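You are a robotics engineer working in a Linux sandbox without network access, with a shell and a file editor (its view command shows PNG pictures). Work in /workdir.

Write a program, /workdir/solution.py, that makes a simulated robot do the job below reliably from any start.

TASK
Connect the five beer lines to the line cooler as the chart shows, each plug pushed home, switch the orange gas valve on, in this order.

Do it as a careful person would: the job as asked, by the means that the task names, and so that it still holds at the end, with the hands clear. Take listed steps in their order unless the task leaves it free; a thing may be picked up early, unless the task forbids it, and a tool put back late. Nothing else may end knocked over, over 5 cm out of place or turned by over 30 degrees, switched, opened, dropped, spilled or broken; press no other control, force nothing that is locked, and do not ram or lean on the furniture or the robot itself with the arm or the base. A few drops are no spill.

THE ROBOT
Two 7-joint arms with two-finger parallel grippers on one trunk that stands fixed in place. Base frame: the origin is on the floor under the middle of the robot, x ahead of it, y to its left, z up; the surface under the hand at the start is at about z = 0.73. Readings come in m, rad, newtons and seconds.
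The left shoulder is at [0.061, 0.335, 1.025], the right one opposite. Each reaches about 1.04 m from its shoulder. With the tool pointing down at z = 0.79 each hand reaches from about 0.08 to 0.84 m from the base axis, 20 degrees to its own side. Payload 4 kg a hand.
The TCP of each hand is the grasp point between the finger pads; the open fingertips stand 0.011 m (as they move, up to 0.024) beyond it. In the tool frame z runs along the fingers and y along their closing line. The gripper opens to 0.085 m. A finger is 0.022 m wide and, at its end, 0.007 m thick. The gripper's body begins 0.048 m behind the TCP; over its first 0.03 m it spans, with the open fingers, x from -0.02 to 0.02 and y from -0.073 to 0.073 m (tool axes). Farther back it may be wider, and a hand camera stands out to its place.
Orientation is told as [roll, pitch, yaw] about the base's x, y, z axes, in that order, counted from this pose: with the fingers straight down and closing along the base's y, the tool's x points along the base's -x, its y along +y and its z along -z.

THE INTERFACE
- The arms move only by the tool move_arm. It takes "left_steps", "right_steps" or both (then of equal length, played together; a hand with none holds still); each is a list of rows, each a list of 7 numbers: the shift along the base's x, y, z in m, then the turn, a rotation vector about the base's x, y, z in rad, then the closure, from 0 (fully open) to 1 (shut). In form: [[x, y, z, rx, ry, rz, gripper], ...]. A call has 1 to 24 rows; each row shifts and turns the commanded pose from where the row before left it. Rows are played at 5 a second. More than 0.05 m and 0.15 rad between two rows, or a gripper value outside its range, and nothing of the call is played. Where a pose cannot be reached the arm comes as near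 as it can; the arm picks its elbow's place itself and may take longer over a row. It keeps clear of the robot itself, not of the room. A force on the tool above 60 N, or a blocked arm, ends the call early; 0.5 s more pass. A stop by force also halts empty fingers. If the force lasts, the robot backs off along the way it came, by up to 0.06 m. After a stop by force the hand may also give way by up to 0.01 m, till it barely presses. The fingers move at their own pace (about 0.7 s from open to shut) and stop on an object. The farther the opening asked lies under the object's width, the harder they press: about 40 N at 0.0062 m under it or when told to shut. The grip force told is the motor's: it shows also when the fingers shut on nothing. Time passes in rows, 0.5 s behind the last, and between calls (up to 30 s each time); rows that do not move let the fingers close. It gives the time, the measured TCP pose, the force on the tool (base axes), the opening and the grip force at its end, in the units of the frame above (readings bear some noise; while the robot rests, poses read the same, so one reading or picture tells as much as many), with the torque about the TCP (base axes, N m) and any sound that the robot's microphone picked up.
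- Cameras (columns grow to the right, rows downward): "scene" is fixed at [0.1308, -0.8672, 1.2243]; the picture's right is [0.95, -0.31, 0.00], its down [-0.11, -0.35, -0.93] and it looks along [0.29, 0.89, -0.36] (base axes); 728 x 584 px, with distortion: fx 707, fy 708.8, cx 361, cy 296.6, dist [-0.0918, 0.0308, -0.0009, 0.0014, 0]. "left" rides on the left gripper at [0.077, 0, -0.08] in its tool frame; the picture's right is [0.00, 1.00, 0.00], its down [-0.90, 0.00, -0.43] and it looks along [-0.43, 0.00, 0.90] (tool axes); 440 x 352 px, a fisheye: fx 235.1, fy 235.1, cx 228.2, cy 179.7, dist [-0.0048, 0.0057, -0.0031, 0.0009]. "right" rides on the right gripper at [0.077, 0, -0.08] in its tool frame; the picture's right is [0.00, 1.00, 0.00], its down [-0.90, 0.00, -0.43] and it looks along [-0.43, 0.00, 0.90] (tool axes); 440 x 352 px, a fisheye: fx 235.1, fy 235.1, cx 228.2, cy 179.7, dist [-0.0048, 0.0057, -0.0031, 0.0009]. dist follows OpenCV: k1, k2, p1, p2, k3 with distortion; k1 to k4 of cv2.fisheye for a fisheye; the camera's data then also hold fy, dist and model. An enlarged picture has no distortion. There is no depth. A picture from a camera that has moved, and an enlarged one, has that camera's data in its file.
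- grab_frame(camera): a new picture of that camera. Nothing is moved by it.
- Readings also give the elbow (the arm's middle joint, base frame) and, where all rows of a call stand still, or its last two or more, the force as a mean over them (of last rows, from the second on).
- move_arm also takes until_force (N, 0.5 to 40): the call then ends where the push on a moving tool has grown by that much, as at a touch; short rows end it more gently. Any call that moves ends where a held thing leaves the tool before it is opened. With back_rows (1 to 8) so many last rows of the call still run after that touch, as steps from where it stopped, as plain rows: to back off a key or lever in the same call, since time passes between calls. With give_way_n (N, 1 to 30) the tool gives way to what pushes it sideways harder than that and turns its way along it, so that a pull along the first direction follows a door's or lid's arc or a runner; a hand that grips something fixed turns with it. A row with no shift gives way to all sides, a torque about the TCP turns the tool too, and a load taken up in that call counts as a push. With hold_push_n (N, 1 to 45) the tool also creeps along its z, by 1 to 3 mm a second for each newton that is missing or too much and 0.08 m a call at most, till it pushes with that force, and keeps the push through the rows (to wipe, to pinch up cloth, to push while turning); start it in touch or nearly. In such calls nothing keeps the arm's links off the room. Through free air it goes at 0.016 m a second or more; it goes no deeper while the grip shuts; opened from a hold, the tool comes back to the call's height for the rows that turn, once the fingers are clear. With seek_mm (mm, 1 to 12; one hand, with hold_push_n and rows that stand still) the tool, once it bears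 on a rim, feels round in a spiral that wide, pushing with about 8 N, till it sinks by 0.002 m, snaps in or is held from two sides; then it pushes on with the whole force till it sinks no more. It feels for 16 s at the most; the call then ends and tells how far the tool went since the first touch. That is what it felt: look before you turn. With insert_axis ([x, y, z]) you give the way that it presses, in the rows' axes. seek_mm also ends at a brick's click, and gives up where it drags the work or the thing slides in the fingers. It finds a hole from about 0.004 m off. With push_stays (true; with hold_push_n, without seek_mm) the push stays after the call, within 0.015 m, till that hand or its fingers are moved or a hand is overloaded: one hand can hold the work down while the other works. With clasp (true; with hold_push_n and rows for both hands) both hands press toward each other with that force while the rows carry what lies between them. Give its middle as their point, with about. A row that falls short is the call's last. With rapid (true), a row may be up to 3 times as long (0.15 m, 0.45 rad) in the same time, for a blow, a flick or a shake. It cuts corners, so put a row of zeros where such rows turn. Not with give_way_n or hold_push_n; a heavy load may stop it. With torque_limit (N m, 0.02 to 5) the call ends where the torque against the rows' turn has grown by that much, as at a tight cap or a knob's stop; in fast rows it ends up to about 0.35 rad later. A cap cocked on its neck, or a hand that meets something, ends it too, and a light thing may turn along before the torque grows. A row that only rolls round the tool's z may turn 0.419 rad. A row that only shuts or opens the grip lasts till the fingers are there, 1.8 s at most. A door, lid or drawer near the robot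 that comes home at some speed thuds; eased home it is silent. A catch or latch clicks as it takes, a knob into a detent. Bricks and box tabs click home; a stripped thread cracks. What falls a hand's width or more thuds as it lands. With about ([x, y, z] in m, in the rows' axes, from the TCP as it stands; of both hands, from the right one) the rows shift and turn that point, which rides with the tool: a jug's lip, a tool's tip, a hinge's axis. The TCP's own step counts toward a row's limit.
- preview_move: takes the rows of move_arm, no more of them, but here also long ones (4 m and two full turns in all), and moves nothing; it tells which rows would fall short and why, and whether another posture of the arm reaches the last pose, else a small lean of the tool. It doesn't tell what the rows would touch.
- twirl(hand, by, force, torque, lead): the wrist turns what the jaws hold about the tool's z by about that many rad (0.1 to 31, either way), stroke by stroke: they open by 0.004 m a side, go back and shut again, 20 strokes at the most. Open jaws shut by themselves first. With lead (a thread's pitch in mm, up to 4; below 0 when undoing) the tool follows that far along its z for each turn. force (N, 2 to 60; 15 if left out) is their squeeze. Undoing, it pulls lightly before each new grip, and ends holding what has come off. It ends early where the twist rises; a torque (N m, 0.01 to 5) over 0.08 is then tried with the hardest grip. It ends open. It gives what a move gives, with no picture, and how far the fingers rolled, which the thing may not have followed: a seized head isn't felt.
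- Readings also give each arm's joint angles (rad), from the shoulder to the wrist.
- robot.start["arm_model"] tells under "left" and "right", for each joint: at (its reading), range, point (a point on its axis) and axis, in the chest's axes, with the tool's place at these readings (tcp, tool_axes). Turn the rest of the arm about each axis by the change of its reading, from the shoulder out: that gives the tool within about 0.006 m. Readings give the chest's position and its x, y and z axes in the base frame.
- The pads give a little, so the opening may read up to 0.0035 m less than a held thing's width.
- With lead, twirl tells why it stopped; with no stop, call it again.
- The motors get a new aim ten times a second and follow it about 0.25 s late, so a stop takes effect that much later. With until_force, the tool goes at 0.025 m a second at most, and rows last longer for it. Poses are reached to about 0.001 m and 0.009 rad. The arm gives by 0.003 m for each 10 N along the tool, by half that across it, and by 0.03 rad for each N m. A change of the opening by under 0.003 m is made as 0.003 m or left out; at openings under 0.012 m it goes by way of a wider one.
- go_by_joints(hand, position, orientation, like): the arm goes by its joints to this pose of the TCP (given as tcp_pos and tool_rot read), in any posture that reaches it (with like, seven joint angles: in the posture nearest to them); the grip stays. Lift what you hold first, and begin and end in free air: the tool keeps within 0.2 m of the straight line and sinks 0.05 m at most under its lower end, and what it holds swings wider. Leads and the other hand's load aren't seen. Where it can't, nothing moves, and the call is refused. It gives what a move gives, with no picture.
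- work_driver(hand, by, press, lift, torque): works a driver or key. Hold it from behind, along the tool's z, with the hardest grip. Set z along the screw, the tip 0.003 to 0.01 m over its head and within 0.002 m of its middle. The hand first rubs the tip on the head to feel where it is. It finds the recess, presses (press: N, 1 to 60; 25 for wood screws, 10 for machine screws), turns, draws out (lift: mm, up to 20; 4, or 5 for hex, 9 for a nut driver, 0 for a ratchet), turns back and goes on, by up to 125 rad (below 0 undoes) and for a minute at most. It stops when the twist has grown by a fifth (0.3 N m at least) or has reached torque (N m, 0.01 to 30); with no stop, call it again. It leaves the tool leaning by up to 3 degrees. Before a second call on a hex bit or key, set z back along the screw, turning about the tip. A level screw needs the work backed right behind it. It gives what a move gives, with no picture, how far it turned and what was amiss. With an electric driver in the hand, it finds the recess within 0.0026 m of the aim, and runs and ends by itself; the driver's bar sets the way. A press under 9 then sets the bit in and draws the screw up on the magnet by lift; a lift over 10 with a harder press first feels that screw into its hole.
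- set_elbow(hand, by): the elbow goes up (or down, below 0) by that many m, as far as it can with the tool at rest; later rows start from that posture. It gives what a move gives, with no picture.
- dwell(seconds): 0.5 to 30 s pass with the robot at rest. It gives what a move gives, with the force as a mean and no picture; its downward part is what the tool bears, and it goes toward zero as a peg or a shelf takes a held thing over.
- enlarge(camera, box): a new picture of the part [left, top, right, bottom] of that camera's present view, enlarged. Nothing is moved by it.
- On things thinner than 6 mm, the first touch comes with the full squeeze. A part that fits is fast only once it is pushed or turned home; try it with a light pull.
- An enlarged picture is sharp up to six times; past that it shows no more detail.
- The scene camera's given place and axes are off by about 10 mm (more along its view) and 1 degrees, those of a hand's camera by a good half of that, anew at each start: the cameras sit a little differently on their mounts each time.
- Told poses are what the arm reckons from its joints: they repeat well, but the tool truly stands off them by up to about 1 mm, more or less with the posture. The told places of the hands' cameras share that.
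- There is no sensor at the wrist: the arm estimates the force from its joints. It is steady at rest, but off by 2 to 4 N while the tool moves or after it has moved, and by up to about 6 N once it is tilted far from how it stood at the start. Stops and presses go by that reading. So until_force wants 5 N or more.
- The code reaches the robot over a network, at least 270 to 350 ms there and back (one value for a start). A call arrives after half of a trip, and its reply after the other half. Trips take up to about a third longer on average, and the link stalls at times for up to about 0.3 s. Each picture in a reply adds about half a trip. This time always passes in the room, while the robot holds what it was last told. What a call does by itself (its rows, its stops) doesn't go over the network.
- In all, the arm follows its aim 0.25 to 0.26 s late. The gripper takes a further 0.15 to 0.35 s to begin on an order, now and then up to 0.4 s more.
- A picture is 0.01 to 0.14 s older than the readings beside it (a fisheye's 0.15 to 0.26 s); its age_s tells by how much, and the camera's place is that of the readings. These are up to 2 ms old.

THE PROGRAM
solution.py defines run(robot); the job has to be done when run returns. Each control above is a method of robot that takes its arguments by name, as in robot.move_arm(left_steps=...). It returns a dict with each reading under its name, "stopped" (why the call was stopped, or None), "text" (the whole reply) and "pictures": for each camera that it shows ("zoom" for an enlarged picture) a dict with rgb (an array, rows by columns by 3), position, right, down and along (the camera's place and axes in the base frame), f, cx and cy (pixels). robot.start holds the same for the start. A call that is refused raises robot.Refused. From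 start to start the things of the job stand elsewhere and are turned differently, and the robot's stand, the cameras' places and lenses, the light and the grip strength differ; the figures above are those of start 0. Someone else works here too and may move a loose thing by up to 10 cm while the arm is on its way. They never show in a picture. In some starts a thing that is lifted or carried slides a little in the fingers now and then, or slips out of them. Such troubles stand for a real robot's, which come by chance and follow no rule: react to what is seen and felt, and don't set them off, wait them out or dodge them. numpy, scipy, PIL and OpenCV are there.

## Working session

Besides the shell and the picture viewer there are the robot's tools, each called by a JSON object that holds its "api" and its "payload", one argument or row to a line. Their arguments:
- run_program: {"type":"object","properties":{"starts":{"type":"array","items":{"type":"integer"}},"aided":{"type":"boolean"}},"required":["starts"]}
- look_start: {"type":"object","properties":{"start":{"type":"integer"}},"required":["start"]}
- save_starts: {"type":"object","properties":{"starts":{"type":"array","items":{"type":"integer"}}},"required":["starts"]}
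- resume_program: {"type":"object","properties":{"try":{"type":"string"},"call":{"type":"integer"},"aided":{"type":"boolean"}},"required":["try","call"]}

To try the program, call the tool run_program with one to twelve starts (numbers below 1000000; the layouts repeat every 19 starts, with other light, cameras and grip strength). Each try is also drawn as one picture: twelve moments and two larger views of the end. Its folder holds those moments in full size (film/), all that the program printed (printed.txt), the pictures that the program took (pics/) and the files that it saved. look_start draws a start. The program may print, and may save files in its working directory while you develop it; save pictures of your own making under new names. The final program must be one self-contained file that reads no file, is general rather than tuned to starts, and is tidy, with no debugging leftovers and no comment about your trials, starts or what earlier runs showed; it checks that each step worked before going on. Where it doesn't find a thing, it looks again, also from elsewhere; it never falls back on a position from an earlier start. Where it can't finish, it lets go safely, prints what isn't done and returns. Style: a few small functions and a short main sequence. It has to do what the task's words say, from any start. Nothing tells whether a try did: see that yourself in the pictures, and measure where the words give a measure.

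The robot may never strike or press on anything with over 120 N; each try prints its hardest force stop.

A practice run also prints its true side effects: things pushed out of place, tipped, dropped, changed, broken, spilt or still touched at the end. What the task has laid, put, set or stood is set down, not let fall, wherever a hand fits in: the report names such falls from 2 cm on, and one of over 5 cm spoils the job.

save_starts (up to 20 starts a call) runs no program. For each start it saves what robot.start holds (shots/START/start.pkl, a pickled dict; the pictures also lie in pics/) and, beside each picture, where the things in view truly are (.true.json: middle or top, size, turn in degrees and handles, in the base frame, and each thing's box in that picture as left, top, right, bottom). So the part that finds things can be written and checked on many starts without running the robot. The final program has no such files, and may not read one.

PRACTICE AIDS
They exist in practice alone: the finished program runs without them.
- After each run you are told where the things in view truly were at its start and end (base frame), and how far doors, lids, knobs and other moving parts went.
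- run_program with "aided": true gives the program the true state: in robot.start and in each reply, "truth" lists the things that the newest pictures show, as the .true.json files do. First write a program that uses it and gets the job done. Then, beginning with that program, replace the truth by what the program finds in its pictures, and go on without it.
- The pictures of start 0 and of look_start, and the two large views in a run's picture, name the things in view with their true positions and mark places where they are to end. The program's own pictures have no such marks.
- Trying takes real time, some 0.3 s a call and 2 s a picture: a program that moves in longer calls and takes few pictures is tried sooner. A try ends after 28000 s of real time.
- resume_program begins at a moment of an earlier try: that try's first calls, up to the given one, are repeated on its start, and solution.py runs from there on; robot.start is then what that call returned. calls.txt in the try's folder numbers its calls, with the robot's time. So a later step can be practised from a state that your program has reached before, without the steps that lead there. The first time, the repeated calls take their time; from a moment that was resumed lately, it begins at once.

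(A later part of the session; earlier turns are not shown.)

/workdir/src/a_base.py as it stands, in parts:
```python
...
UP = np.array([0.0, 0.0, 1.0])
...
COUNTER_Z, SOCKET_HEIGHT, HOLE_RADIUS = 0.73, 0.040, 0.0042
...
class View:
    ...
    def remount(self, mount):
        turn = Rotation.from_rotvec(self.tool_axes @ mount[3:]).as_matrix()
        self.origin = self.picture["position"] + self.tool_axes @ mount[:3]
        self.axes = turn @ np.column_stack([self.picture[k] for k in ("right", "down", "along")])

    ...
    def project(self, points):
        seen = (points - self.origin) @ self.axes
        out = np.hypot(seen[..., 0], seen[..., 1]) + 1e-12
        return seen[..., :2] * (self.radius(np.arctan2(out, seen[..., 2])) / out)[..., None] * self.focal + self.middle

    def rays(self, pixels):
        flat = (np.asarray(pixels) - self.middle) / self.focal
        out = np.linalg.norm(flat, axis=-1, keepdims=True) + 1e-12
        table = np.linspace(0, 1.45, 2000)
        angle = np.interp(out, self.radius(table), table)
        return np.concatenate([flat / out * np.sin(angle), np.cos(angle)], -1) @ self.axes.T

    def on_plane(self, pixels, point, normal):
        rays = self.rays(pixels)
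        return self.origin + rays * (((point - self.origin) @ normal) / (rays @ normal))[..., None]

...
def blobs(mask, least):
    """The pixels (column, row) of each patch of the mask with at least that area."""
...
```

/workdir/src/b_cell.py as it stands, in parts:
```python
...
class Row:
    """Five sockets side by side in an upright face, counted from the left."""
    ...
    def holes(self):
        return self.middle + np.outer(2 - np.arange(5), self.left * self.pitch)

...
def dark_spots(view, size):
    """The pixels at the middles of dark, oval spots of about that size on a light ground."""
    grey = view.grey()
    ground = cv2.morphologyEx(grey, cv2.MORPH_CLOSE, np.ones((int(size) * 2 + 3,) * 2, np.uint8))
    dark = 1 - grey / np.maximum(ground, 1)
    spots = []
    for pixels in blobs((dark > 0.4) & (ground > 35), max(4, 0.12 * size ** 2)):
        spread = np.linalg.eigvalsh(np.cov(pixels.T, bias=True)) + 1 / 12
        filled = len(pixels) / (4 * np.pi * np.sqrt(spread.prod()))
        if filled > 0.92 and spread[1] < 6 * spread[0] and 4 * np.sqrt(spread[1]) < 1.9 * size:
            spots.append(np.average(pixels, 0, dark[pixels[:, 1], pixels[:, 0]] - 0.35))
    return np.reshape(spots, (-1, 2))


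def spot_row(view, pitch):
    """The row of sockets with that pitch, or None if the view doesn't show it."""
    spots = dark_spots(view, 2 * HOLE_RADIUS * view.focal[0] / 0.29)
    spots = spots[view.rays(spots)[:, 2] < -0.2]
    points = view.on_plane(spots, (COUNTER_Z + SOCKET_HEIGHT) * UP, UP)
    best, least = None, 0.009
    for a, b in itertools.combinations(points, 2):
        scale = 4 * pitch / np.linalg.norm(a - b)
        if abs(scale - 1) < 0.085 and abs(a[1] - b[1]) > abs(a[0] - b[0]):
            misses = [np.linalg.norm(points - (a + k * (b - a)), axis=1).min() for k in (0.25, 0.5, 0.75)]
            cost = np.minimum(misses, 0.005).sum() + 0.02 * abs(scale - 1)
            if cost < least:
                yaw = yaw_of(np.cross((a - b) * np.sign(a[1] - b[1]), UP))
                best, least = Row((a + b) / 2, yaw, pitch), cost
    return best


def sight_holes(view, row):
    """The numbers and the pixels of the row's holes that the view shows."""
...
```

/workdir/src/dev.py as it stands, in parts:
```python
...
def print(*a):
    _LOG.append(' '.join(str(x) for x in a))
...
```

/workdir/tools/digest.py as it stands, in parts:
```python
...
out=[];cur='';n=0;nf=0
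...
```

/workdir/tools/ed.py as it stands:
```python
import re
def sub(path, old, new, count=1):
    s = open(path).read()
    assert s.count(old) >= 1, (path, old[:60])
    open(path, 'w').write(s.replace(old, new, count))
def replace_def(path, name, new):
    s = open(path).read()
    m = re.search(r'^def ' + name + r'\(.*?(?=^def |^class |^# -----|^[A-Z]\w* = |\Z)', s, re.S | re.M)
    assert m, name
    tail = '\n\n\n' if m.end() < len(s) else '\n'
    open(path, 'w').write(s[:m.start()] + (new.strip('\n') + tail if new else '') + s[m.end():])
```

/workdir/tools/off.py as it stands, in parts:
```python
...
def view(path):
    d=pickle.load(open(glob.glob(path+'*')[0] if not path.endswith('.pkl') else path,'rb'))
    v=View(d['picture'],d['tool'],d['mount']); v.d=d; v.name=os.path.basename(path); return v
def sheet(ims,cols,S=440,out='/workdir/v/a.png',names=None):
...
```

```bash
cd /workdir; head -60 runs/017_start0/log.txt | cut -c1-220; ls runs/017_start0
```

```text
   m1 3.8 rearrange l n0 [0.3811 0.1754 1.0245] [ 0.  0. -0.] e [ 0.6  0.  -0.2] F [ 0.6  1.4 -0.8] 0.0852 sw 0.72 [-0.5  0.5 -1.5  1.7  0.6  1.4  2.1]  
   m2 5.8 rearrange r n0 [ 0.3762 -0.1731  1.0245] [-0.  0. -0.] e [ 0.2  0.4 -0.2] F [-0.8 -1.1  0. ] 0.0852 sw 0.73 [-0.5  0.5 -1.5  1.8  0.6  1.4  2.1]  
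   m3 8.0 find_row l n6 [0.3492 0.1801 0.9604] [-0.   -0.    0.42] e [-0.8  0.1  0.4] F [-0.4  1.1  1.1] 0.0852 sw 0.25   
  PIC v001_find_row call 4
   m5 10.6 find_row r n6 [ 0.3491 -0.1809  0.9599] [0.   0.   0.42] e [-0.9 -0.9 -0.1] F [-2.4 -0.6 -0.5] 0.0852 sw 0.28   
  PIC v002_find_row call 6
   m7 14.5 survey_row r n10 [ 0.5137 -0.0254  0.8975] [0.01 0.   0.3 ] e [0.4 0.7 0.3] F [-1.9  0.1  0.6] 0.0852 sw 0.71   
  PIC v003_survey_row call 8
   m9 17.6 survey_row r n8 [ 0.5086 -0.0759  0.8789] [0.01 0.45 0.4 ] e [0.2 0.4 0.5] F [-1.3 -2.1 -2.2] 0.0852 sw 0.56   
  PIC v004_survey_row call 10
   m11 21.2 survey_row r n10 [ 0.5131 -0.0669  0.8862] [0.52 0.01 0.45] e [ 0.6 -0.4  0.2] F [-3.5  0.4  1.7] 0.0852 sw 0.69   
  PIC v005_survey_row call 12
   m13 24.9 survey_row r n9 [ 0.4733 -0.0315  0.8587] [ 0.02 -0.01  0.75] e [-0.5 -0.3 -0.3] F [-1.7  0.3  0.6] 0.0852 sw 0.58   
  PIC v006_survey_row call 14
   m15 28.8 find_valve r n11 [ 0.3968 -0.25    0.9506] [0.   0.   0.15] e [-0.5  0.6  0.5] F [-1.3  0.3 -1.5] 0.0852 sw 0.94   
  PIC v007_find_valve call 16
  spot_handle -> (array([ 0.469 , -0.3581,  0.7897]), np.float64(-1.4905244163467035))
   m17 33.3 sight_handle r n12 [ 0.5144 -0.4043  0.9487] [-0.79 -0.   -0.15] e [ 0.4 -0.4 -0.4] F [-0.7  0.5 -2.1] 0.0852 sw 1.03   
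  PIC v008_sight_handle call 18
  spot_handle -> (array([ 0.4729, -0.3608,  0.7897]), np.float64(-1.57223945884256))
POSTS [np.float32(0.0), np.float32(0.95551264)]
  find_valve -> (Valve(pivot=array([ 0.4729, -0.3838,  0.7897]), yaw=np.float64(1.5693531947472332)), [([0.472, -0.385, 0.776], 0.0)])
   m19 37.4 park r n12 [ 0.3059 -0.6334  1.0251] [-0.  0.  0.] e [-0.1  0.1  0.4] F [-1.6  0.1 -2. ] 0.0852 sw 1.39   
   m20 40.8 survey_row l n11 [ 0.5176 -0.0295  0.8964] [0.  0.  0.3] e [ 0.2  0.4 -0.3] F [-0.2  2.1  1.5] 0.0852 sw 0.73   
  PIC v009_survey_row call 21
   m22 43.9 survey_row l n8 [ 0.5066 -0.0775  0.8793] [0.01 0.45 0.4 ] e [ 0.2 -0.4 -0.1] F [-0.2  2.7  1.3] 0.0852 sw 0.68   
  PIC v010_survey_row call 23
   m24 47.4 survey_row l n10 [ 0.5097 -0.0661  0.8875] [0.51 0.   0.45] e [-0.6 -0.1  0.6] F [ 0.   0.2 -0.3] 0.0852 sw 0.62   
  PIC v011_survey_row call 25
   m26 50.8 survey_row l n9 [ 0.473  -0.0313  0.8594] [0.   0.   0.75] e [-0.2 -0.9 -0.4] F [1.5 1.9 1.9] 0.0852 sw 0.49   
  PIC v012_survey_row call 27
   m28 54.3 survey_row l n10 [0.5075 0.1969 0.8977] [-0.01  0.    0.3 ] e [0.3 0.7 0.5] F [1.1 1.1 0.9] 0.0852 sw 0.74   
  PIC v013_survey_row call 29
   m30 57.5 survey_row l n8 [0.5063 0.1425 0.8796] [-0.    0.45  0.4 ] e [-0.4 -0.1 -0.3] F [1.2 1.4 0.1] 0.0852 sw 0.64   
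  PIC v014_survey_row call 31
   m32 61.0 survey_row l n10 [0.5103 0.1533 0.8873] [ 0.5  -0.    0.45] e [-0.2 -0.4  0.1] F [ 0.4 -0.4  1.1] 0.0852 sw 0.59   
  PIC v015_survey_row call 33
   m34 64.3 survey_row l n9 [0.4731 0.1904 0.8594] [0.   0.   0.75] e [-0.4  0.8 -0.6] F [1.8 1.3 2.5] 0.0852 sw 0.61   
  PIC v016_survey_row call 35
FAILED the labels of the fob outlets could not be read
   m36 68.7 run l n11 [0.3809 0.1756 1.0257] [-0. -0.  0.] e [0.4 0.2 1. ] F [ 0.4  1.4 -0.2] 0.0852 sw 0.8   
   m37 70.5 park r n5 [ 0.3064 -0.633   1.025 ] [-0.  0.  0.] e [0.4 0.5 0.3] F [-2.5  0.3 -1.4] 0.0852 sw 1.38   
calls.txt
film
film.png
log.txt
pics
printed.txt
solution.py
start_info.pkl
v001_find_row.pkl
v002_find_row.pkl
v003_survey_row.pkl
v004_survey_row.pkl
v005_survey_row.pkl
v006_survey_row.pkl
v007_find_valve.pkl
v008_sight_handle.pkl
v009_survey_row.pkl
v010_survey_row.pkl
v011_survey_row.pkl
v012_survey_row.pkl
v013_survey_row.pkl
v014_survey_row.pkl
v015_survey_row.pkl
v016_survey_row.pkl
```

```bash
cd /workdir; cat > /tmp/t1.py <<'E'
import sys; sys.path.insert(0,'/workdir/tools')
from off import *
ims=[]
for n,pitch in ((1,0.05),(2,0.06)):
    v=view(f'/workdir/runs/017_start0/v{n:03d}_')
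    spots=dark_spots(v,2*HOLE_RADIUS*v.focal[0]/0.29); spots=spots[v.rays(spots)[:,2]<-0.2]
    print(v.on_plane(spots,0.77*UP,UP)); r=spot_row(v,pitch); print(r.middle,r.yaw)
    im=np.ascontiguousarray(np.clip(v.rgb,0,255).astype(np.uint8))
    for s in spots: cv2.circle(im,tuple(int(x) for x in s),12,(255,0,255),1)
    ims.append(im[::-1,::-1])
sheet(ims,2,800)
E
python3 /tmp/t1.py
```

```text
[[ 0.2391  0.1387  0.77  ]
 [ 0.5147 -0.0942  0.77  ]
 [ 0.5617 -0.0702  0.77  ]
 [ 0.5625 -0.014   0.77  ]
 [ 0.5644  0.0992  0.77  ]
 [ 0.5652  0.1468  0.77  ]
 [ 0.567   0.2427  0.77  ]
 [ 0.5676  0.2912  0.77  ]]
[0.566  0.1952 0.77  ] -0.016724037609041245
[[ 0.5223  0.0676  0.77  ]
 [ 0.5734 -0.1447  0.77  ]
 [ 0.5727 -0.0852  0.77  ]
 [ 0.5721 -0.0258  0.77  ]
 [ 0.5708  0.0938  0.77  ]
 [ 0.5856 -0.6277  0.77  ]
 [ 0.5756 -0.2631  0.77  ]
 [ 0.5978  0.0267  0.77  ]
 [ 0.9954 -0.3528  0.77  ]
 [ 0.9909 -0.107   0.77  ]]
[ 0.5721 -0.0255  0.77  ] 0.011053602470435922
```

View /workdir/v/a.png

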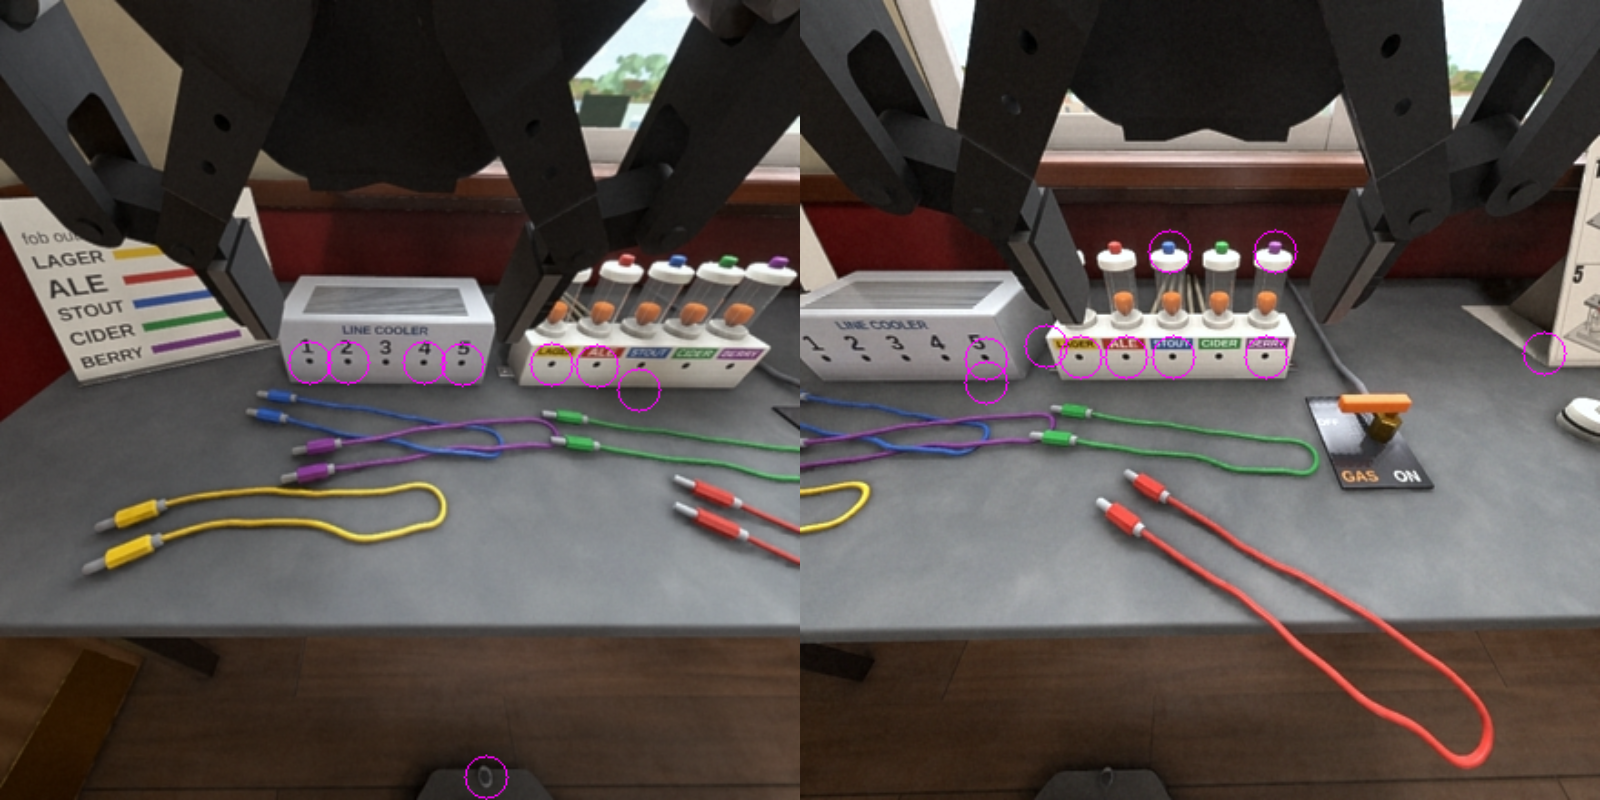

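```bash
cd /workdir; cat > /tmp/t1.py <<'E'
import sys; sys.path.insert(0,'/workdir/tools')
from off import *
ims=[]
for n,pitch,pt in ((1,0.05,(0.566,0.195,0.77)),(2,0.06,(0.574,-0.204,0.77))):
    v=view(f'/workdir/runs/017_start0/v{n:03d}_')
    size=2*HOLE_RADIUS*v.focal[0]/0.29; print(size, v.rgb.shape)
    grey = v.grey()
    ground = cv2.morphologyEx(grey, cv2.MORPH_CLOSE, np.ones((int(size) * 2 + 3,) * 2, np.uint8))
    dark = 1 - grey / np.maximum(ground, 1)
    p=v.project(np.array(pt)).astype(int)
    for pixels in blobs((dark > 0.4) & (ground > 35), 2):
        if np.linalg.norm(pixels.mean(0)-p)<12:
            spread = np.linalg.eigvalsh(np.cov(pixels.T, bias=True)) + 1 / 12
            print(len(pixels),0.12*size**2,len(pixels) / (4 * np.pi * np.sqrt(spread.prod())),spread)
    ims+= [v.rgb[p[1]-30:p[1]+30,p[0]-30:p[0]+30],255*dark[p[1]-30:p[1]+30,p[0]-30:p[0]+30]]
sheet(ims,4,300)
E
python3 /tmp/t1.py; ls runs/*/v00[1-4]_find_row* | wc -l; ls runs
```

```text
4.973379310344828 (440, 440, 3)
8 2.968140211747919 0.876303553645312 [0.5131 1.0285]
26 2.968140211747919 0.5902371873230293 [2.1565 5.698 ]
4.973379310344828 (440, 440, 3)
9 2.968140211747919 0.8528810157928637 [0.7253 0.9722]
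71 2.968140211747919 0.35009312484869665 [ 4.62   56.3755]
2 2.968140211747919 0.9549296585513721 [0.0833 0.3333]
5 2.968140211747919 0.7701045633478807 [0.2361 1.1305]
75
002_start0
003_start0
004_start0
005_start0
006_start0
007_start2
007_start8
008_start0
009_start0
010_start0
010_start8
011_start0
011_start8
012_start0
012_start12
012_start15
012_start18
012_start3
012_start5
013_start15
014_start0
014_start11
014_start18
014_start3
014_start5
014_start7
015_start3
016_start0
017_start0
017_start11
017_start18
017_start2
017_start3
017_start7
```

View /workdir/v/a.png

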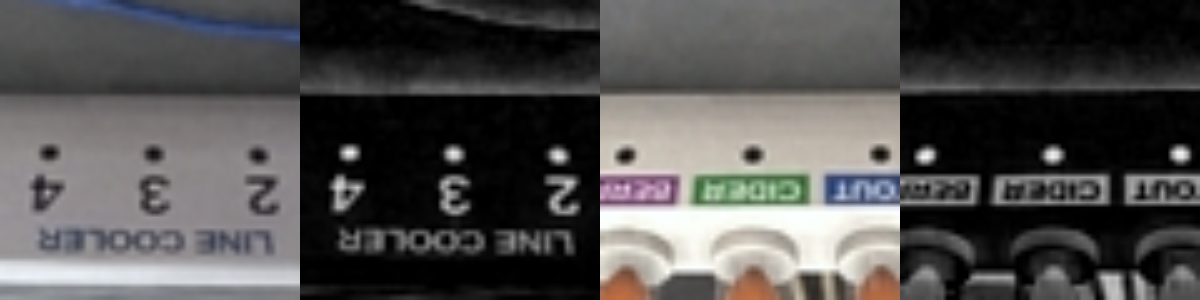

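```bash
cd /workdir; cp -r src src_v017; cat > /tmp/e1.py <<'E'
import sys; sys.path.insert(0,'/workdir/tools')
from ed import *
p='/workdir/src/b_cell.py'
sub(p,"""        filled = len(pixels) / (4 * np.pi * np.sqrt(spread.prod()))
""","""        filled = (len(pixels) + 1.5) / (4 * np.pi * np.sqrt(spread.prod()))
""")
sub(p,"""    best, least = None, 0.009
""","""    best, least = None, 0.005
""")
sub(p,"""            misses = [np.linalg.norm(points - (a + k * (b - a)), axis=1).min() for k in (0.25, 0.5, 0.75)]
            cost = np.minimum(misses, 0.005).sum() + 0.02 * abs(scale - 1)
""","""            misses = [np.linalg.norm(points - (a + k * (b - a)), axis=1).min() for k in (0.25, 0.5, 0.75)]
            cost = max(misses) + 0.02 * abs(scale - 1)
""")
sub(p,'''    """The row of sockets with that pitch, or None if the view doesn't show it."""''','''    """The row of sockets with that pitch, or None unless the view shows all five of its holes."""''')
E
python3 /tmp/e1.py; cat > /tmp/t1.py <<'E'
import sys; sys.path.insert(0,'/workdir/tools')
from off import *
for f in sorted(glob.glob('/workdir/runs/*/v00[1-9]_find_row*')):
    try: v=view(f)
    except Exception as e: print(f,e); continue
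    pitch=0.05 if v.d['hand']=='left' else 0.06
    r=spot_row(v,pitch)
    spots=dark_spots(v,2*HOLE_RADIUS*v.focal[0]/0.29); spots=spots[v.rays(spots)[:,2]<-0.2]
    pts=v.on_plane(spots,0.77*UP,UP)
    print(f[14:40],v.d['hand'],v.rgb.shape[:2],len(pts),r and (r.middle[:2],round(r.yaw,3),np.round(1000*np.linalg.norm(pts[:,None]-r.holes,axis=-1).min(0),1)))
E
python3 /tmp/t1.py
```

```text
007_start2/v001_find_row.p right (440, 440) 23 (array([ 0.4854, -0.0968]), np.float64(-0.004), array([3.9, 1.8, 0.2, 2. , 3.9]))
007_start2/v002_find_row.p left (440, 440) 20 (array([0.471 , 0.2333]), np.float64(0.007), array([2.8, 1.2, 0.2, 1.5, 2.8]))
007_start8/v001_find_row.p right (440, 440) 15 (array([ 0.4721, -0.0484]), np.float64(-0.016), array([2.7, 0.9, 0.8, 1.9, 2.7]))
007_start8/v002_find_row.p left (440, 440) 18 (array([0.477 , 0.2939]), np.float64(0.012), array([2.7, 1.5, 0.2, 1.2, 2.7]))
008_start0/v001_find_row.p left (440, 440) 14 (array([0.5682, 0.1944]), np.float64(-0.016), array([3.5, 2.2, 0.6, 1.3, 3.5]))
008_start0/v002_find_row.p right (440, 440) 19 (array([ 0.5742, -0.1442]), np.float64(0.014), array([1.4, 0.8, 0.3, 0.5, 1.4]))
010_start0/v001_find_row.p left (440, 440) 14 (array([0.5682, 0.1944]), np.float64(-0.016), array([3.5, 2.2, 0.6, 1.3, 3.5]))
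010_start0/v002_find_row.p right (440, 440) 19 (array([ 0.5743, -0.1441]), np.float64(0.014), array([1.3, 0.9, 0.3, 0.5, 1.3]))
010_start8/v001_find_row.p left (440, 440) 15 None
010_start8/v002_find_row.p left (440, 440) 15 None
010_start8/v003_find_row.p left (440, 440) 13 (array([0.4762, 0.2923]), np.float64(0.012), array([3. , 1.7, 0.2, 1.4, 3. ]))
010_start8/v004_find_row.p left (440, 440) 18 None
010_start8/v005_find_row.p left (440, 440) 8 (array([0.4777, 0.2893]), np.float64(0.01), array([3.2, 1.7, 0.1, 1.5, 3.2]))
011_start0/v001_find_row.p left (440, 440) 37 (array([0.5658, 0.1948]), np.float64(-0.016), array([4. , 2.2, 0.4, 1.7, 4. ]))
011_start0/v002_find_row.p right (440, 440) 27 (array([ 0.5734, -0.1442]), np.float64(0.011), array([1.3, 0.9, 0.3, 0.4, 1.3]))
011_start0/v003_find_row.p right (352, 440) 32 (array([ 0.5728, -0.1448]), np.float64(0.012), array([1.5, 1. , 0.3, 0.6, 1.5]))
011_start8/v001_find_row.p left (440, 440) 46 (array([0.478 , 0.2938]), np.float64(0.012), array([2.9, 1.6, 0.1, 1.4, 2.9]))
011_start8/v002_find_row.p right (440, 440) 28 (array([ 0.4723, -0.0481]), np.float64(-0.017), array([3. , 1.1, 0.9, 2. , 3. ]))
012_start0/v001_find_row.p left (440, 440) 37 (array([0.5658, 0.1948]), np.float64(-0.016), array([4. , 2.2, 0.4, 1.7, 4. ]))
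012_start0/v002_find_row.p right (440, 440) 27 (array([ 0.5733, -0.1444]), np.float64(0.011), array([1.4, 0.8, 0.2, 0.6, 1.4]))
012_start12/v001_find_row. left (440, 440) 43 (array([0.5223, 0.2835]), np.float64(-0.014), array([0.4, 0.2, 0.5, 0.5, 0.4]))
012_start12/v002_find_row. left (352, 440) 25 (array([0.5216, 0.283 ]), np.float64(-0.012), array([0.4, 0.2, 0.4, 0.5, 0.4]))
012_start12/v003_find_row. right (440, 440) 36 (array([ 0.5257, -0.0589]), np.float64(-0.006), array([2.9, 1.5, 0.1, 1.3, 2.9]))
012_start12/v004_find_row. right (352, 440) 30 (array([ 0.5249, -0.0596]), np.float64(-0.005), array([3.2, 1.7, 0.1, 1.5, 3.2]))
012_start12/v005_find_row. right (440, 440) 36 (array([ 0.527, -0.061]), np.float64(-0.005), array([2.7, 1.3, 0.2, 1.2, 2.7]))
012_start12/v006_find_row. right (352, 440) 28 (array([ 0.5264, -0.0618]), np.float64(-0.005), array([2.8, 1.9, 0.1, 1.3, 2.8]))
012_start15/v001_find_row. left (440, 440) 39 (array([0.4788, 0.2332]), np.float64(0.008), array([1.4, 0.5, 0.4, 0.9, 1.4]))
012_start15/v002_find_row. right (440, 440) 26 (array([ 0.4825, -0.1038]), np.float64(-0.005), array([4. , 2.1, 0.3, 1.9, 4. ]))
012_start18/v001_find_row. left (440, 440) 43 (array([0.4766, 0.1453]), np.float64(0.002), array([0.4, 0.2, 0.1, 0.1, 0.4]))
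012_start18/v002_find_row. left (352, 440) 31 (array([0.476 , 0.1451]), np.float64(-0.0), array([0.6, 0.4, 0.1, 0.2, 0.6]))
012_start18/v003_find_row. right (440, 440) 36 (array([ 0.4838, -0.2028]), np.float64(0.007), array([2.3, 1.6, 0.6, 0.7, 2.3]))
012_start3/v001_find_row.p left (440, 440) 36 (array([0.5198, 0.2408]), np.float64(0.008), array([1.6, 0.6, 0.2, 1.2, 1.6]))
012_start3/v002_find_row.p left (352, 440) 24 (array([0.5192, 0.2403]), np.float64(0.008), array([1.7, 0.8, 0.2, 1. , 1.7]))
012_start3/v003_find_row.p left (440, 440) 33 (array([0.5217, 0.2419]), np.float64(0.006), array([1.1, 0.3, 0.3, 0.6, 1.1]))
012_start3/v004_find_row.p right (440, 440) 29 (array([ 0.5269, -0.0963]), np.float64(0.013), array([1.7, 0.7, 0.4, 1.1, 1.7]))
012_start5/v001_find_row.p left (440, 440) 32 (array([0.4806, 0.2312]), np.float64(-0.009), array([0.9, 0.4, 0.1, 0.4, 0.9]))
012_start5/v002_find_row.p right (440, 440) 30 (array([ 0.4681, -0.0942]), np.float64(-0.008), array([2.9, 1.5, 0.2, 1.2, 2.9]))
012_start5/v003_find_row.p right (352, 440) 28 (array([ 0.4677, -0.0946]), np.float64(-0.009), array([2.9, 1.6, 0.3, 1.2, 2.9]))
014_start0/v001_find_row.p left (440, 440) 37 (array([0.5658, 0.1948]), np.float64(-0.016), array([4. , 2.2, 0.4, 1.7, 4. ]))
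014_start0/v002_find_row.p right (440, 440) 34 (array([ 0.5734, -0.1444]), np.float64(0.014), array([1.3, 0.8, 0.5, 0.7, 1.3]))
014_start0/v003_find_row.p right (352, 440) 31 (array([ 0.5726, -0.1449]), np.float64(0.013), array([1.5, 0.9, 0.4, 0.6, 1.5]))
014_start11/v001_find_row. left (440, 440) 27 (array([0.5395, 0.295 ]), np.float64(0.006), array([3.1, 1.5, 0.2, 1.5, 3.1]))
014_start11/v002_find_row. right (440, 440) 47 (array([ 0.527 , -0.0516]), np.float64(0.014), array([2.3, 0.7, 0.8, 1.8, 2.3]))
014_start11/v003_find_row. right (352, 440) 35 (array([ 0.5261, -0.0523]), np.float64(0.014), array([2.5, 0.7, 0.8, 1.9, 2.5]))
014_start11/v004_find_row. right (440, 440) 56 (array([ 0.5264, -0.0534]), np.float64(0.011), array([3.5, 1.1, 0.7, 2.3, 3.5]))
014_start18/v001_find_row. left (440, 440) 43 (array([0.4766, 0.1453]), np.float64(0.002), array([0.4, 0.2, 0.1, 0.1, 0.4]))
014_start18/v002_find_row. left (352, 440) 31 (array([0.476 , 0.1451]), np.float64(-0.0), array([0.6, 0.4, 0.1, 0.2, 0.6]))
014_start18/v003_find_row. right (440, 440) 36 (array([ 0.4838, -0.2028]), np.float64(0.007), array([2.3, 1.6, 0.6, 0.7, 2.3]))
014_start3/v001_find_row.p left (440, 440) 36 (array([0.5198, 0.2408]), np.float64(0.008), array([1.6, 0.6, 0.2, 1.2, 1.6]))
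014_start3/v002_find_row.p left (352, 440) 25 (array([0.5192, 0.2403]), np.float64(0.008), array([1.7, 0.8, 0.2, 1. , 1.7]))
014_start3/v003_find_row.p left (440, 440) 33 (array([0.5217, 0.2419]), np.float64(0.006), array([1.1, 0.3, 0.3, 0.6, 1.1]))
014_start3/v004_find_row.p right (440, 440) 30 (array([ 0.5268, -0.0964]), np.float64(0.012), array([1.7, 0.7, 0.3, 1.1, 1.7]))
014_start3/v005_find_row.p right (352, 440) 31 (array([ 0.5263, -0.0968]), np.float64(0.013), array([1.8, 0.8, 0.3, 1. , 1.8]))
014_start3/v006_find_row.p right (440, 440) 27 (array([ 0.5253, -0.0987]), np.float64(0.012), array([2.6, 0.9, 0.6, 1.6, 2.6]))
014_start3/v007_find_row.p right (352, 440) 23 (array([ 0.5248, -0.0994]), np.float64(0.013), array([2.8, 0.7, 0.6, 1.8, 2.8]))
014_start3/v008_find_row.p right (440, 440) 38 (array([ 0.5278, -0.0952]), np.float64(0.012), array([1.3, 0.4, 0.4, 0.8, 1.3]))
014_start5/v001_find_row.p left (440, 440) 32 (array([0.4806, 0.2312]), np.float64(-0.009), array([0.9, 0.4, 0.1, 0.4, 0.9]))
014_start5/v002_find_row.p right (440, 440) 25 (array([ 0.4681, -0.0941]), np.float64(-0.01), array([2.9, 1.7, 0.2, 1.2, 2.9]))
014_start5/v003_find_row.p right (352, 440) 25 (array([ 0.4675, -0.0946]), np.float64(-0.009), array([3. , 1.7, 0.2, 1.2, 3. ]))
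014_start5/v004_find_row.p right (440, 440) 31 None
014_start5/v005_find_row.p right (352, 440) 25 (array([ 0.4696, -0.0966]), np.float64(-0.008), array([2.5, 1. , 0.1, 1.2, 2.5]))
014_start5/v006_find_row.p right (440, 440) 38 (array([ 0.4684, -0.0917]), np.float64(-0.007), array([3.1, 1.7, 0.2, 1.5, 3.1]))
014_start5/v007_find_row.p right (352, 440) 31 (array([ 0.4681, -0.092 ]), np.float64(-0.007), array([3.2, 1.5, 0. , 1.6, 3.2]))
014_start7/v001_find_row.p left (440, 440) 31 (array([0.4735, 0.2419]), np.float64(0.012), array([0.5, 0.8, 0.6, 0.2, 0.5]))
014_start7/v002_find_row.p right (440, 440) 33 (array([ 0.4746, -0.0996]), np.float64(0.003), array([1.5, 0.8, 0.1, 0.6, 1.5]))
014_start7/v003_find_row.p right (352, 440) 32 (array([ 0.4742, -0.1001]), np.float64(0.003), array([1.6, 0.8, 0.1, 0.7, 1.6]))
017_start0/v001_find_row.p left (440, 440) 36 (array([0.566 , 0.1952]), np.float64(-0.017), array([4. , 2.5, 0.7, 1.6, 4. ]))
017_start0/v002_find_row.p right (440, 440) 34 (array([ 0.5738, -0.1445]), np.float64(0.015), array([1.3, 0.7, 0.5, 0.6, 1.3]))
017_start11/v001_find_row. left (440, 440) 25 (array([0.5392, 0.2947]), np.float64(0.007), array([2.9, 1.4, 0.1, 1.4, 2.9]))
017_start11/v002_find_row. left (352, 440) 29 (array([0.5386, 0.2943]), np.float64(0.005), array([3. , 1.2, 0.2, 1.6, 3. ]))
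017_start11/v003_find_row. right (440, 440) 53 (array([ 0.5271, -0.0512]), np.float64(0.013), array([2.1, 0.4, 0.9, 1.7, 2.1]))
017_start11/v004_find_row. right (352, 440) 29 (array([ 0.5268, -0.0517]), np.float64(0.013), array([2.2, 0.8, 0.8, 1.7, 2.2]))
017_start18/v001_find_row. left (440, 440) 51 (array([0.4764, 0.1453]), np.float64(0.002), array([0.5, 0.2, 0.2, 0.3, 0.5]))
017_start18/v002_find_row. left (352, 440) 28 (array([0.4758, 0.1449]), np.float64(0.002), array([0.6, 0.3, 0.1, 0.4, 0.6]))
017_start18/v003_find_row. right (440, 440) 41 (array([ 0.4839, -0.2027]), np.float64(0.009), array([2.4, 1.8, 0.7, 0.6, 2.4]))
017_start2/v001_find_row.p left (440, 440) 34 (array([0.4702, 0.2335]), np.float64(0.008), array([3.1, 1.3, 0.4, 1.9, 3.1]))
017_start2/v002_find_row.p left (352, 440) 25 (array([0.4696, 0.2332]), np.float64(0.007), array([3.2, 1.5, 0.3, 1.8, 3.2]))
017_start2/v003_find_row.p right (440, 440) 37 (array([ 0.4856, -0.0964]), np.float64(-0.004), array([4.2, 2.1, 0.1, 2.3, 4.2]))
017_start3/v001_find_row.p left (440, 440) 36 (array([0.5198, 0.2408]), np.float64(0.008), array([1.6, 0.6, 0.2, 1.2, 1.6]))
017_start3/v002_find_row.p left (352, 440) 25 (array([0.5192, 0.2403]), np.float64(0.008), array([1.7, 0.8, 0.2, 1. , 1.7]))
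017_start3/v003_find_row.p left (440, 440) 30 (array([0.5217, 0.2419]), np.float64(0.007), array([1.1, 0.3, 0.1, 0.7, 1.1]))
017_start3/v004_find_row.p left (352, 440) 17 (array([0.5211, 0.2417]), np.float64(0.004), array([1.3, 0.5, 0.1, 0.7, 1.3]))
017_start3/v005_find_row.p right (440, 440) 29 (array([ 0.5267, -0.0962]), np.float64(0.012), array([1.7, 0.5, 0.5, 1.1, 1.7]))
017_start3/v006_find_row.p right (352, 440) 29 (array([ 0.5262, -0.0968]), np.float64(0.013), array([1.8, 0.6, 0.4, 1.1, 1.8]))
017_start7/v001_find_row.p left (440, 440) 36 (array([0.4735, 0.2425]), np.float64(0.01), array([0.5, 0.5, 0.4, 0.1, 0.5]))
017_start7/v002_find_row.p right (440, 440) 33 (array([ 0.4749, -0.0998]), np.float64(0.004), array([1.3, 0.6, 0.1, 0.7, 1.3]))
017_start7/v003_find_row.p right (352, 440) 30 (array([ 0.4743, -0.1004]), np.float64(0.003), array([1.7, 0.7, 0.1, 0.7, 1.7]))
```

```bash
cd /workdir; cat > /tmp/t1.py <<'E'
import sys; sys.path.insert(0,'/workdir/tools')
from off import *
for run in sorted(glob.glob('/workdir/runs/01[247]_*')):
    last=sorted(glob.glob(run+'/v*_*.pkl'))
    fs=[f for f in last if 'survey_row' in f]
    if not fs or '017_start0' in run: continue
    d=view(last[min(len(last)-1,40)]).d
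    if not d.get('cell'): continue
    rows=[Row(*r) for r in d['cell']['rows']]; out=[]
    for k,f in enumerate(fs):
        v=view(f); 
        if 'mounts' not in d['cell']: break
        v.remount(d['cell']['mounts'][v.d['hand']=='right'])
        row=min(rows,key=lambda r:np.linalg.norm(r.middle-v.origin))
        n,px=sight_holes(v,row)
        out.append(f"{len(n)}:{np.abs(v.project(row.holes[n])-px).max() if len(n) else 0:.1f}")
    print(run[14:],' '.join(out))
E
python3 /tmp/t1.py; for s in 3 18 2; do echo "#### $s"; python3 tools/digest.py 017_start$s; done
```

```text
012_start0 5:0.5 5:0.3 5:0.3 5:0.3 5:0.3 5:0.3 5:0.3 5:0.3 5:0.2 5:0.1 5:0.2 5:0.2
012_start12 5:0.3 5:0.2 5:0.2 5:0.1 5:0.2 5:0.1 5:0.1 5:0.2 5:0.2 5:0.1 5:0.2 5:0.1
012_start15 5:0.3 5:0.5 5:0.4 5:0.2 5:0.3 5:0.6 5:0.5 5:0.3 5:0.4 5:0.7 5:0.2 5:0.5
012_start18 5:0.3 5:0.3 5:0.5 5:0.6 5:0.3 5:0.4 5:0.2 5:0.4 5:0.2 5:0.2 5:0.3 5:0.1
012_start3 5:0.1 5:0.1 5:0.1 5:0.2 5:0.3 5:0.2 5:0.2 5:0.4 5:0.2 5:0.1 5:0.3 5:0.3
012_start5 5:0.3 5:0.1 5:0.3 5:0.1 5:0.1 5:0.2 5:0.2 5:0.2 5:0.1 5:0.2 5:0.2 5:0.2
014_start0 5:0.5 5:0.4 5:0.3 5:0.4 5:0.2 5:0.3 5:0.2 5:0.2 5:0.2 5:0.2 5:0.2 5:0.2
014_start11 5:0.1 5:0.1 5:0.2 5:0.1 5:0.2 5:0.2 5:0.4 5:0.1 5:0.2 5:0.1 5:0.1 5:0.2
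014_start18 5:0.2 5:0.2 5:0.4 5:0.5 5:0.2 5:0.2 5:0.3 5:0.4 5:0.1 5:0.2 5:0.3 5:0.2
014_start3 5:0.2 5:0.2 5:0.2 5:0.2 5:0.5 5:0.2 5:0.1 5:0.5 5:0.3 5:0.2 5:0.3 5:0.2
014_start5 5:0.2 5:0.1 5:0.3 5:0.4 5:0.2 5:0.2 5:0.2 5:0.2 5:0.2 5:0.2 5:0.1 5:0.3
014_start7 5:0.1 5:0.2 5:0.2 5:0.1 5:0.1 5:0.2 5:0.3 5:0.1 5:0.1 5:0.2 5:0.3 5:0.2
017_start11 5:0.3 5:0.4 5:0.2 5:0.1 5:0.3 5:0.2 5:0.2 5:0.2 5:0.3 5:0.3 5:0.3 5:0.3
017_start18 5:0.3 5:0.4 5:0.4 5:0.4 5:0.4 5:0.4 5:0.1 5:0.3 5:0.2 5:0.3 5:0.3 5:0.3
017_start2 4:0.1 5:0.1 5:0.3 5:0.1 4:0.2 5:0.1 5:0.3 5:0.2 5:0.1 5:0.2 5:0.2 5:0.1
017_start3 5:0.2 5:0.2 5:0.1 5:0.2 5:0.3 5:0.5 5:0.1 5:0.2 5:0.1 5:0.3 5:0.3 5:0.3
017_start7 5:0.1 5:0.2 5:0.2 5:0.2 5:0.1 5:0.1 5:0.4 5:0.2 5:0.3 5:0.2 5:0.4 5:0.2
#### 3
=== SOCKET red 0.190
 v25/c49 0.299,0.053 y103 ci w(0,0,0,0.024,0.0) h h push-18.8 True
=== SOCKET red -0.03
 v29/c70 0.322,0.070 y43 ci z+3 r-3.3 w(0.07,-0.012,0,0.024,0.033) h[7, 1, 0]ERR[-5, 0, 2]-None LAY PULL[-0.00 -0.06 0. ] STOP(lay_down)
 v33/c85 0.331,-0.003 y-46 ci w(0,0,0,0.024,0.0) h h push-19.2 True
=== SOCKET green 0.140
 v37/c106 0.391,-0.006 y96 ci w(0.07,-0.012,0,0.024,0.037) h h push-15.1 True
=== SOCKET green -0.15
 v41/c128 0.430,0.011 y44 ci w(0.09,0.012,0,0.024,0.015) h LOST(carry)
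 v44/c141 0.481,-0.005 y-24 ci w(0,0,0,0.024,0.0) h h push-14.4 True
=== SOCKET blue 0.340
 v48/c161 0.460,0.307 y87 ci w(0.02,0,0,0.019,0.033) h h push-17.7 True
=== SOCKET blue -0.09
 ~
 v52/c184 0.503,0.297 y54 CI-None HOLD [0.45 0.23 0.73] [-1. 1. 0.] gap4 PULL[-0.05 -0.07 0. ]
 v55/c196 0.476,0.151 y-10 ci w(0.17,-0.012,0,0.019,0.043) STOP(seize) h h[2, 1, 1] push-18.3 True
=== SOCKET purple 0.240
 v59/c219 0.407,0.358 y78 ci w(0.22,0.036,0,0.019,0.0) h h push-21.7 True
=== SOCKET purple -0.21
 v63/c241 0.367,0.360 y64 ci w(0.42,-0.036,0,0.024,0.06) ~ HOLD [0.36 0.36 0.73] [0. 0. 0.] PULL[ 0.03 -0.04 0. ]
 v67/c258 0.407,0.318 y49 ci w(0,0,0,0.024,0.0) h h push-10.4 True
=== SOCKET yellow 0.290
 v71/c278 0.365,0.300 y110 ci w(0,0,0,0.024,0.0) h h push-17.3 True
=== SOCKET yellow 0.020
 v76/c299(2 looks) 0.296,0.298 y121 ci w(0.07,-0.012,0,0.024,0.037) h hERR[-3, 0, 2] push-17.4 True ~ blu+1.1 yel+1.1 pur+0.7 red+0.4 gre-0.4 yel+0.8[0.119] red+0.8[0.106] blu-0.0 gre+0.8[0.104] pur-0.4
LEFT 1.5714750289302195
LAG 1.5641988554144985 [-0.11, -0.36, 0.15]
LAG 0.11800033087669126 [-0.04, -0.15, -1.09]
LAG 0.0005650822131251232 [0.07, -0.36, -0.91]
LEFT 0.00609196637782361
SUCCESS
#### 18
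=== SOCKET red 0.090
 v22/c45 0.258,-0.175 y120 ci w(0,0,0,0.024,0.0) h h RIM [-13.5 -0.4 0.8] push-23.6 True
=== SOCKET red -0.13
 v26/c67 0.340,-0.094 y-10 ci w(0.07,-0.012,0,0.024,0.041) h h RIM [-12.5 -0.5 -0.4] push-22.7 True
=== SOCKET green 0.040
 v30/c91 0.368,-0.119 y68 ci w(0.12,-0.024,0,0.019,0.051) h h push-11.6 True
=== SOCKET green -0.25
 v34/c112 0.434,-0.100 y-29 ci w(0.07,-0.012,0,0.024,0.041) STOP(seize) h hERR[-3, 1, 1] RIM [-12.7 -0.3 0.2] push-20.5 True
=== SOCKET blue 0.240
 v38/c134 0.385,0.228 y58 ci w(0,0,0,0.024,0.0) h h[2, 1, -2] push-15.2 True
=== SOCKET blue -0.19
 ~
 v46/c162(5 looks) 0.448,0.238 y68 CI-None HOLD [0.4 0.12 0.73] [-1. 1. 0.] gap4 PULL[-0.04 -0.04 0. ]
 v49/c174 0.456,0.197 y58 CI-None HOLD [0.39 0.11 0.73] [0. 0. 0.] gap4 PULL[-0.04 -0.03 0. ]
 v52/c186 0.452,0.148 y43 CI-None HOLD [0.40 0.10 0.73] [-1. 1. 0.] gap4 PULL[-0.08 -0.03 0. ]
 v55/c198 0.426,0.035 y-17 ci w(0.1,-0.024,0,0.024,0.051) h h push-20.2 True
=== SOCKET yellow 0.190
 v59/c221 0.261,0.256 y92 ci w(0,0,0,0.024,0.0) STOP(seize) h h push-11.3 True
=== SOCKET yellow -0.07
 v63/c240 0.220,0.263 y131 ci w(0,0,0,0.024,0.025) h h[1, 1, -2] RIM [-13.5 -0.5 0.6] push-11.7 True
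=== SOCKET purple 0.140
 v67/c262 0.342,0.300 y79 ci w(0.26,0.036,0,0.024,0.0) STOP(seize) SEIZE-F
 v69/c270 0.327,0.299 y73 ci w(0.25,-0.036,0,0.019,0.057) h[7, 2, 3]ERR[-4, -4, 3]-None LAY PULL[-0.01 -0.05 0. ]
 v73/c285 0.348,0.315 y80 ci w(0.02,0,0,0.019,0.0) h[2, 2, -2]ERR[-1, 3, -1] h push-11.8 True
=== SOCKET purple -0.31
 v77/c304 0.302,0.340 y56 CI-None HOLD [0.30 0.33 0.73] [0. 0. 0.] PULL[-0.01 -0.05 0. ]
 v80/c316 0.289,0.284 y61 ci w(0.02,0,0,0.019,0.0) h h push-8.9 True blu+0.8 yel+0.5[0.101] pur+0.3 red+0.4 gre+0.3 yel+0.8[0.138] red+0.2[0.103] blu+0.2[0.106] gre+0.3 pur-0.5
LEFT 1.5658908447029978
LAG 1.6023075625906849 [0.2, -0.17, 0.0]
LAG -0.025202236913193232 [-0.28, -0.4, -0.79]
LEFT -0.010528739191389747
SUCCESS
#### 2
=== SOCKET red 0.190
 v22/c45 0.274,-0.060 y151 ci w(0,0,0,0.024,0.0) h h push-16.8 True
=== SOCKET red -0.03
 v26/c66 0.387,0.037 y-71 ci w(0.1,-0.024,0,0.024,0.053) h h push-12.4 True
=== SOCKET green 0.140
 v30/c88 0.388,-0.020 y126 ci flip-0.26 w(0.12,0,0.03,0.024,0.043) h h push-17.1 True
=== SOCKET green -0.15
 v34/c109 0.383,0.111 y166 CI-None HOLD [0.38 0.11 0.73] [0. 0. 0.] PULL[-0.10 0.07 0. ]
 v37/c121 0.289,0.186 y170 ci w(0,0,0,0.024,0.029) h h[1, 0, -2] push-14.8 True
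=== SOCKET purple 0.240
 v41/c144 0.299,0.318 y66 ci z+21 r-28.3 ERR[-1, -13, 19] flip-0.14 w(1.05,0,0,0.024,0.043) HOLD [0.23 0.12 0.73] [0. 0. 0.] gap4 PULL[-0.02 -0.05 0. ]
 v46/c160 0.300,0.266 y76 ci w(0,0,0,0.024,0.0) h h push-16. True
=== SOCKET purple -0.21
 v50/c180 0.286,0.350 y67 ci w(0.14,0,-0.03,0.019,0.0) h REACH(carry) LAY PULL[ 0.11 -0.05 0. ] STOP(lay_down)
 v54/c195 0.393,0.309 y15 CI-None HOLD [0.35 0.29 0.73] [ 0. -1. 0.] gap4 PULL[-0.01 -0.12 0. ]
 v57/c207 0.396,0.310 y67 ci w(0,0,0,0.024,0.017) h h RIM [-12.2 -0.1 -0.5] push-16.4 True
=== SOCKET blue 0.340
 v61/c230 0.441,0.372 y108 CI-None HOLD [0.44 0.37 0.73] [0. 0. 0.] PULL[-0.05 0.06 0. ] ~
 v64/c244 0.384,0.437 y113 ci w(0,0,0,0.024,0.0) h h push-10.5 True
=== SOCKET blue -0.09
 ~
 v68/c266 0.357,0.457 y69 ci w(0,0,0,0.024,0.0) h h push-14.6 True
=== SOCKET yellow 0.290
 v72/c287 0.267,0.405 y58 CI-None ~ HOLD [0.26 0.40 0.73] [0. 0. 0.] PULL[ 0.11 -0.06 0. ]
 v75/c301 0.380,0.333 y34 ci w(0,0,0,0.024,0.0) h h push-15. True
=== SOCKET yellow 0.020
 v79/c320 0.235,0.427 y68 CI-None HOLD [0.23 0.42 0.73] [0. 0. 0.] PULL[ 0.12 -0.12 0. ]
 v82/c332 0.361,0.362 y71 ci w(0,0,0,0.024,0.0) h h push-15.3 True blu+0.8 yel-0.4 pur+0.5 red+0.6 gre+0.3 yel+0.8[0.135] red+0.3[0.111] blu+0.5[0.107] gre+0.4[0.118] pur+0.1[0.107]
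LEFT 1.5793323455601662
LAG 1.589428673956908 [0.6, 0.28, 0.43]
LAG 0.03749749147173853 [-0.02, 0.8, -0.96]
LAG -0.0018486221977500605 [0.08, 1.04, -1.0]
LEFT -0.00269079994064203
SUCCESS
```

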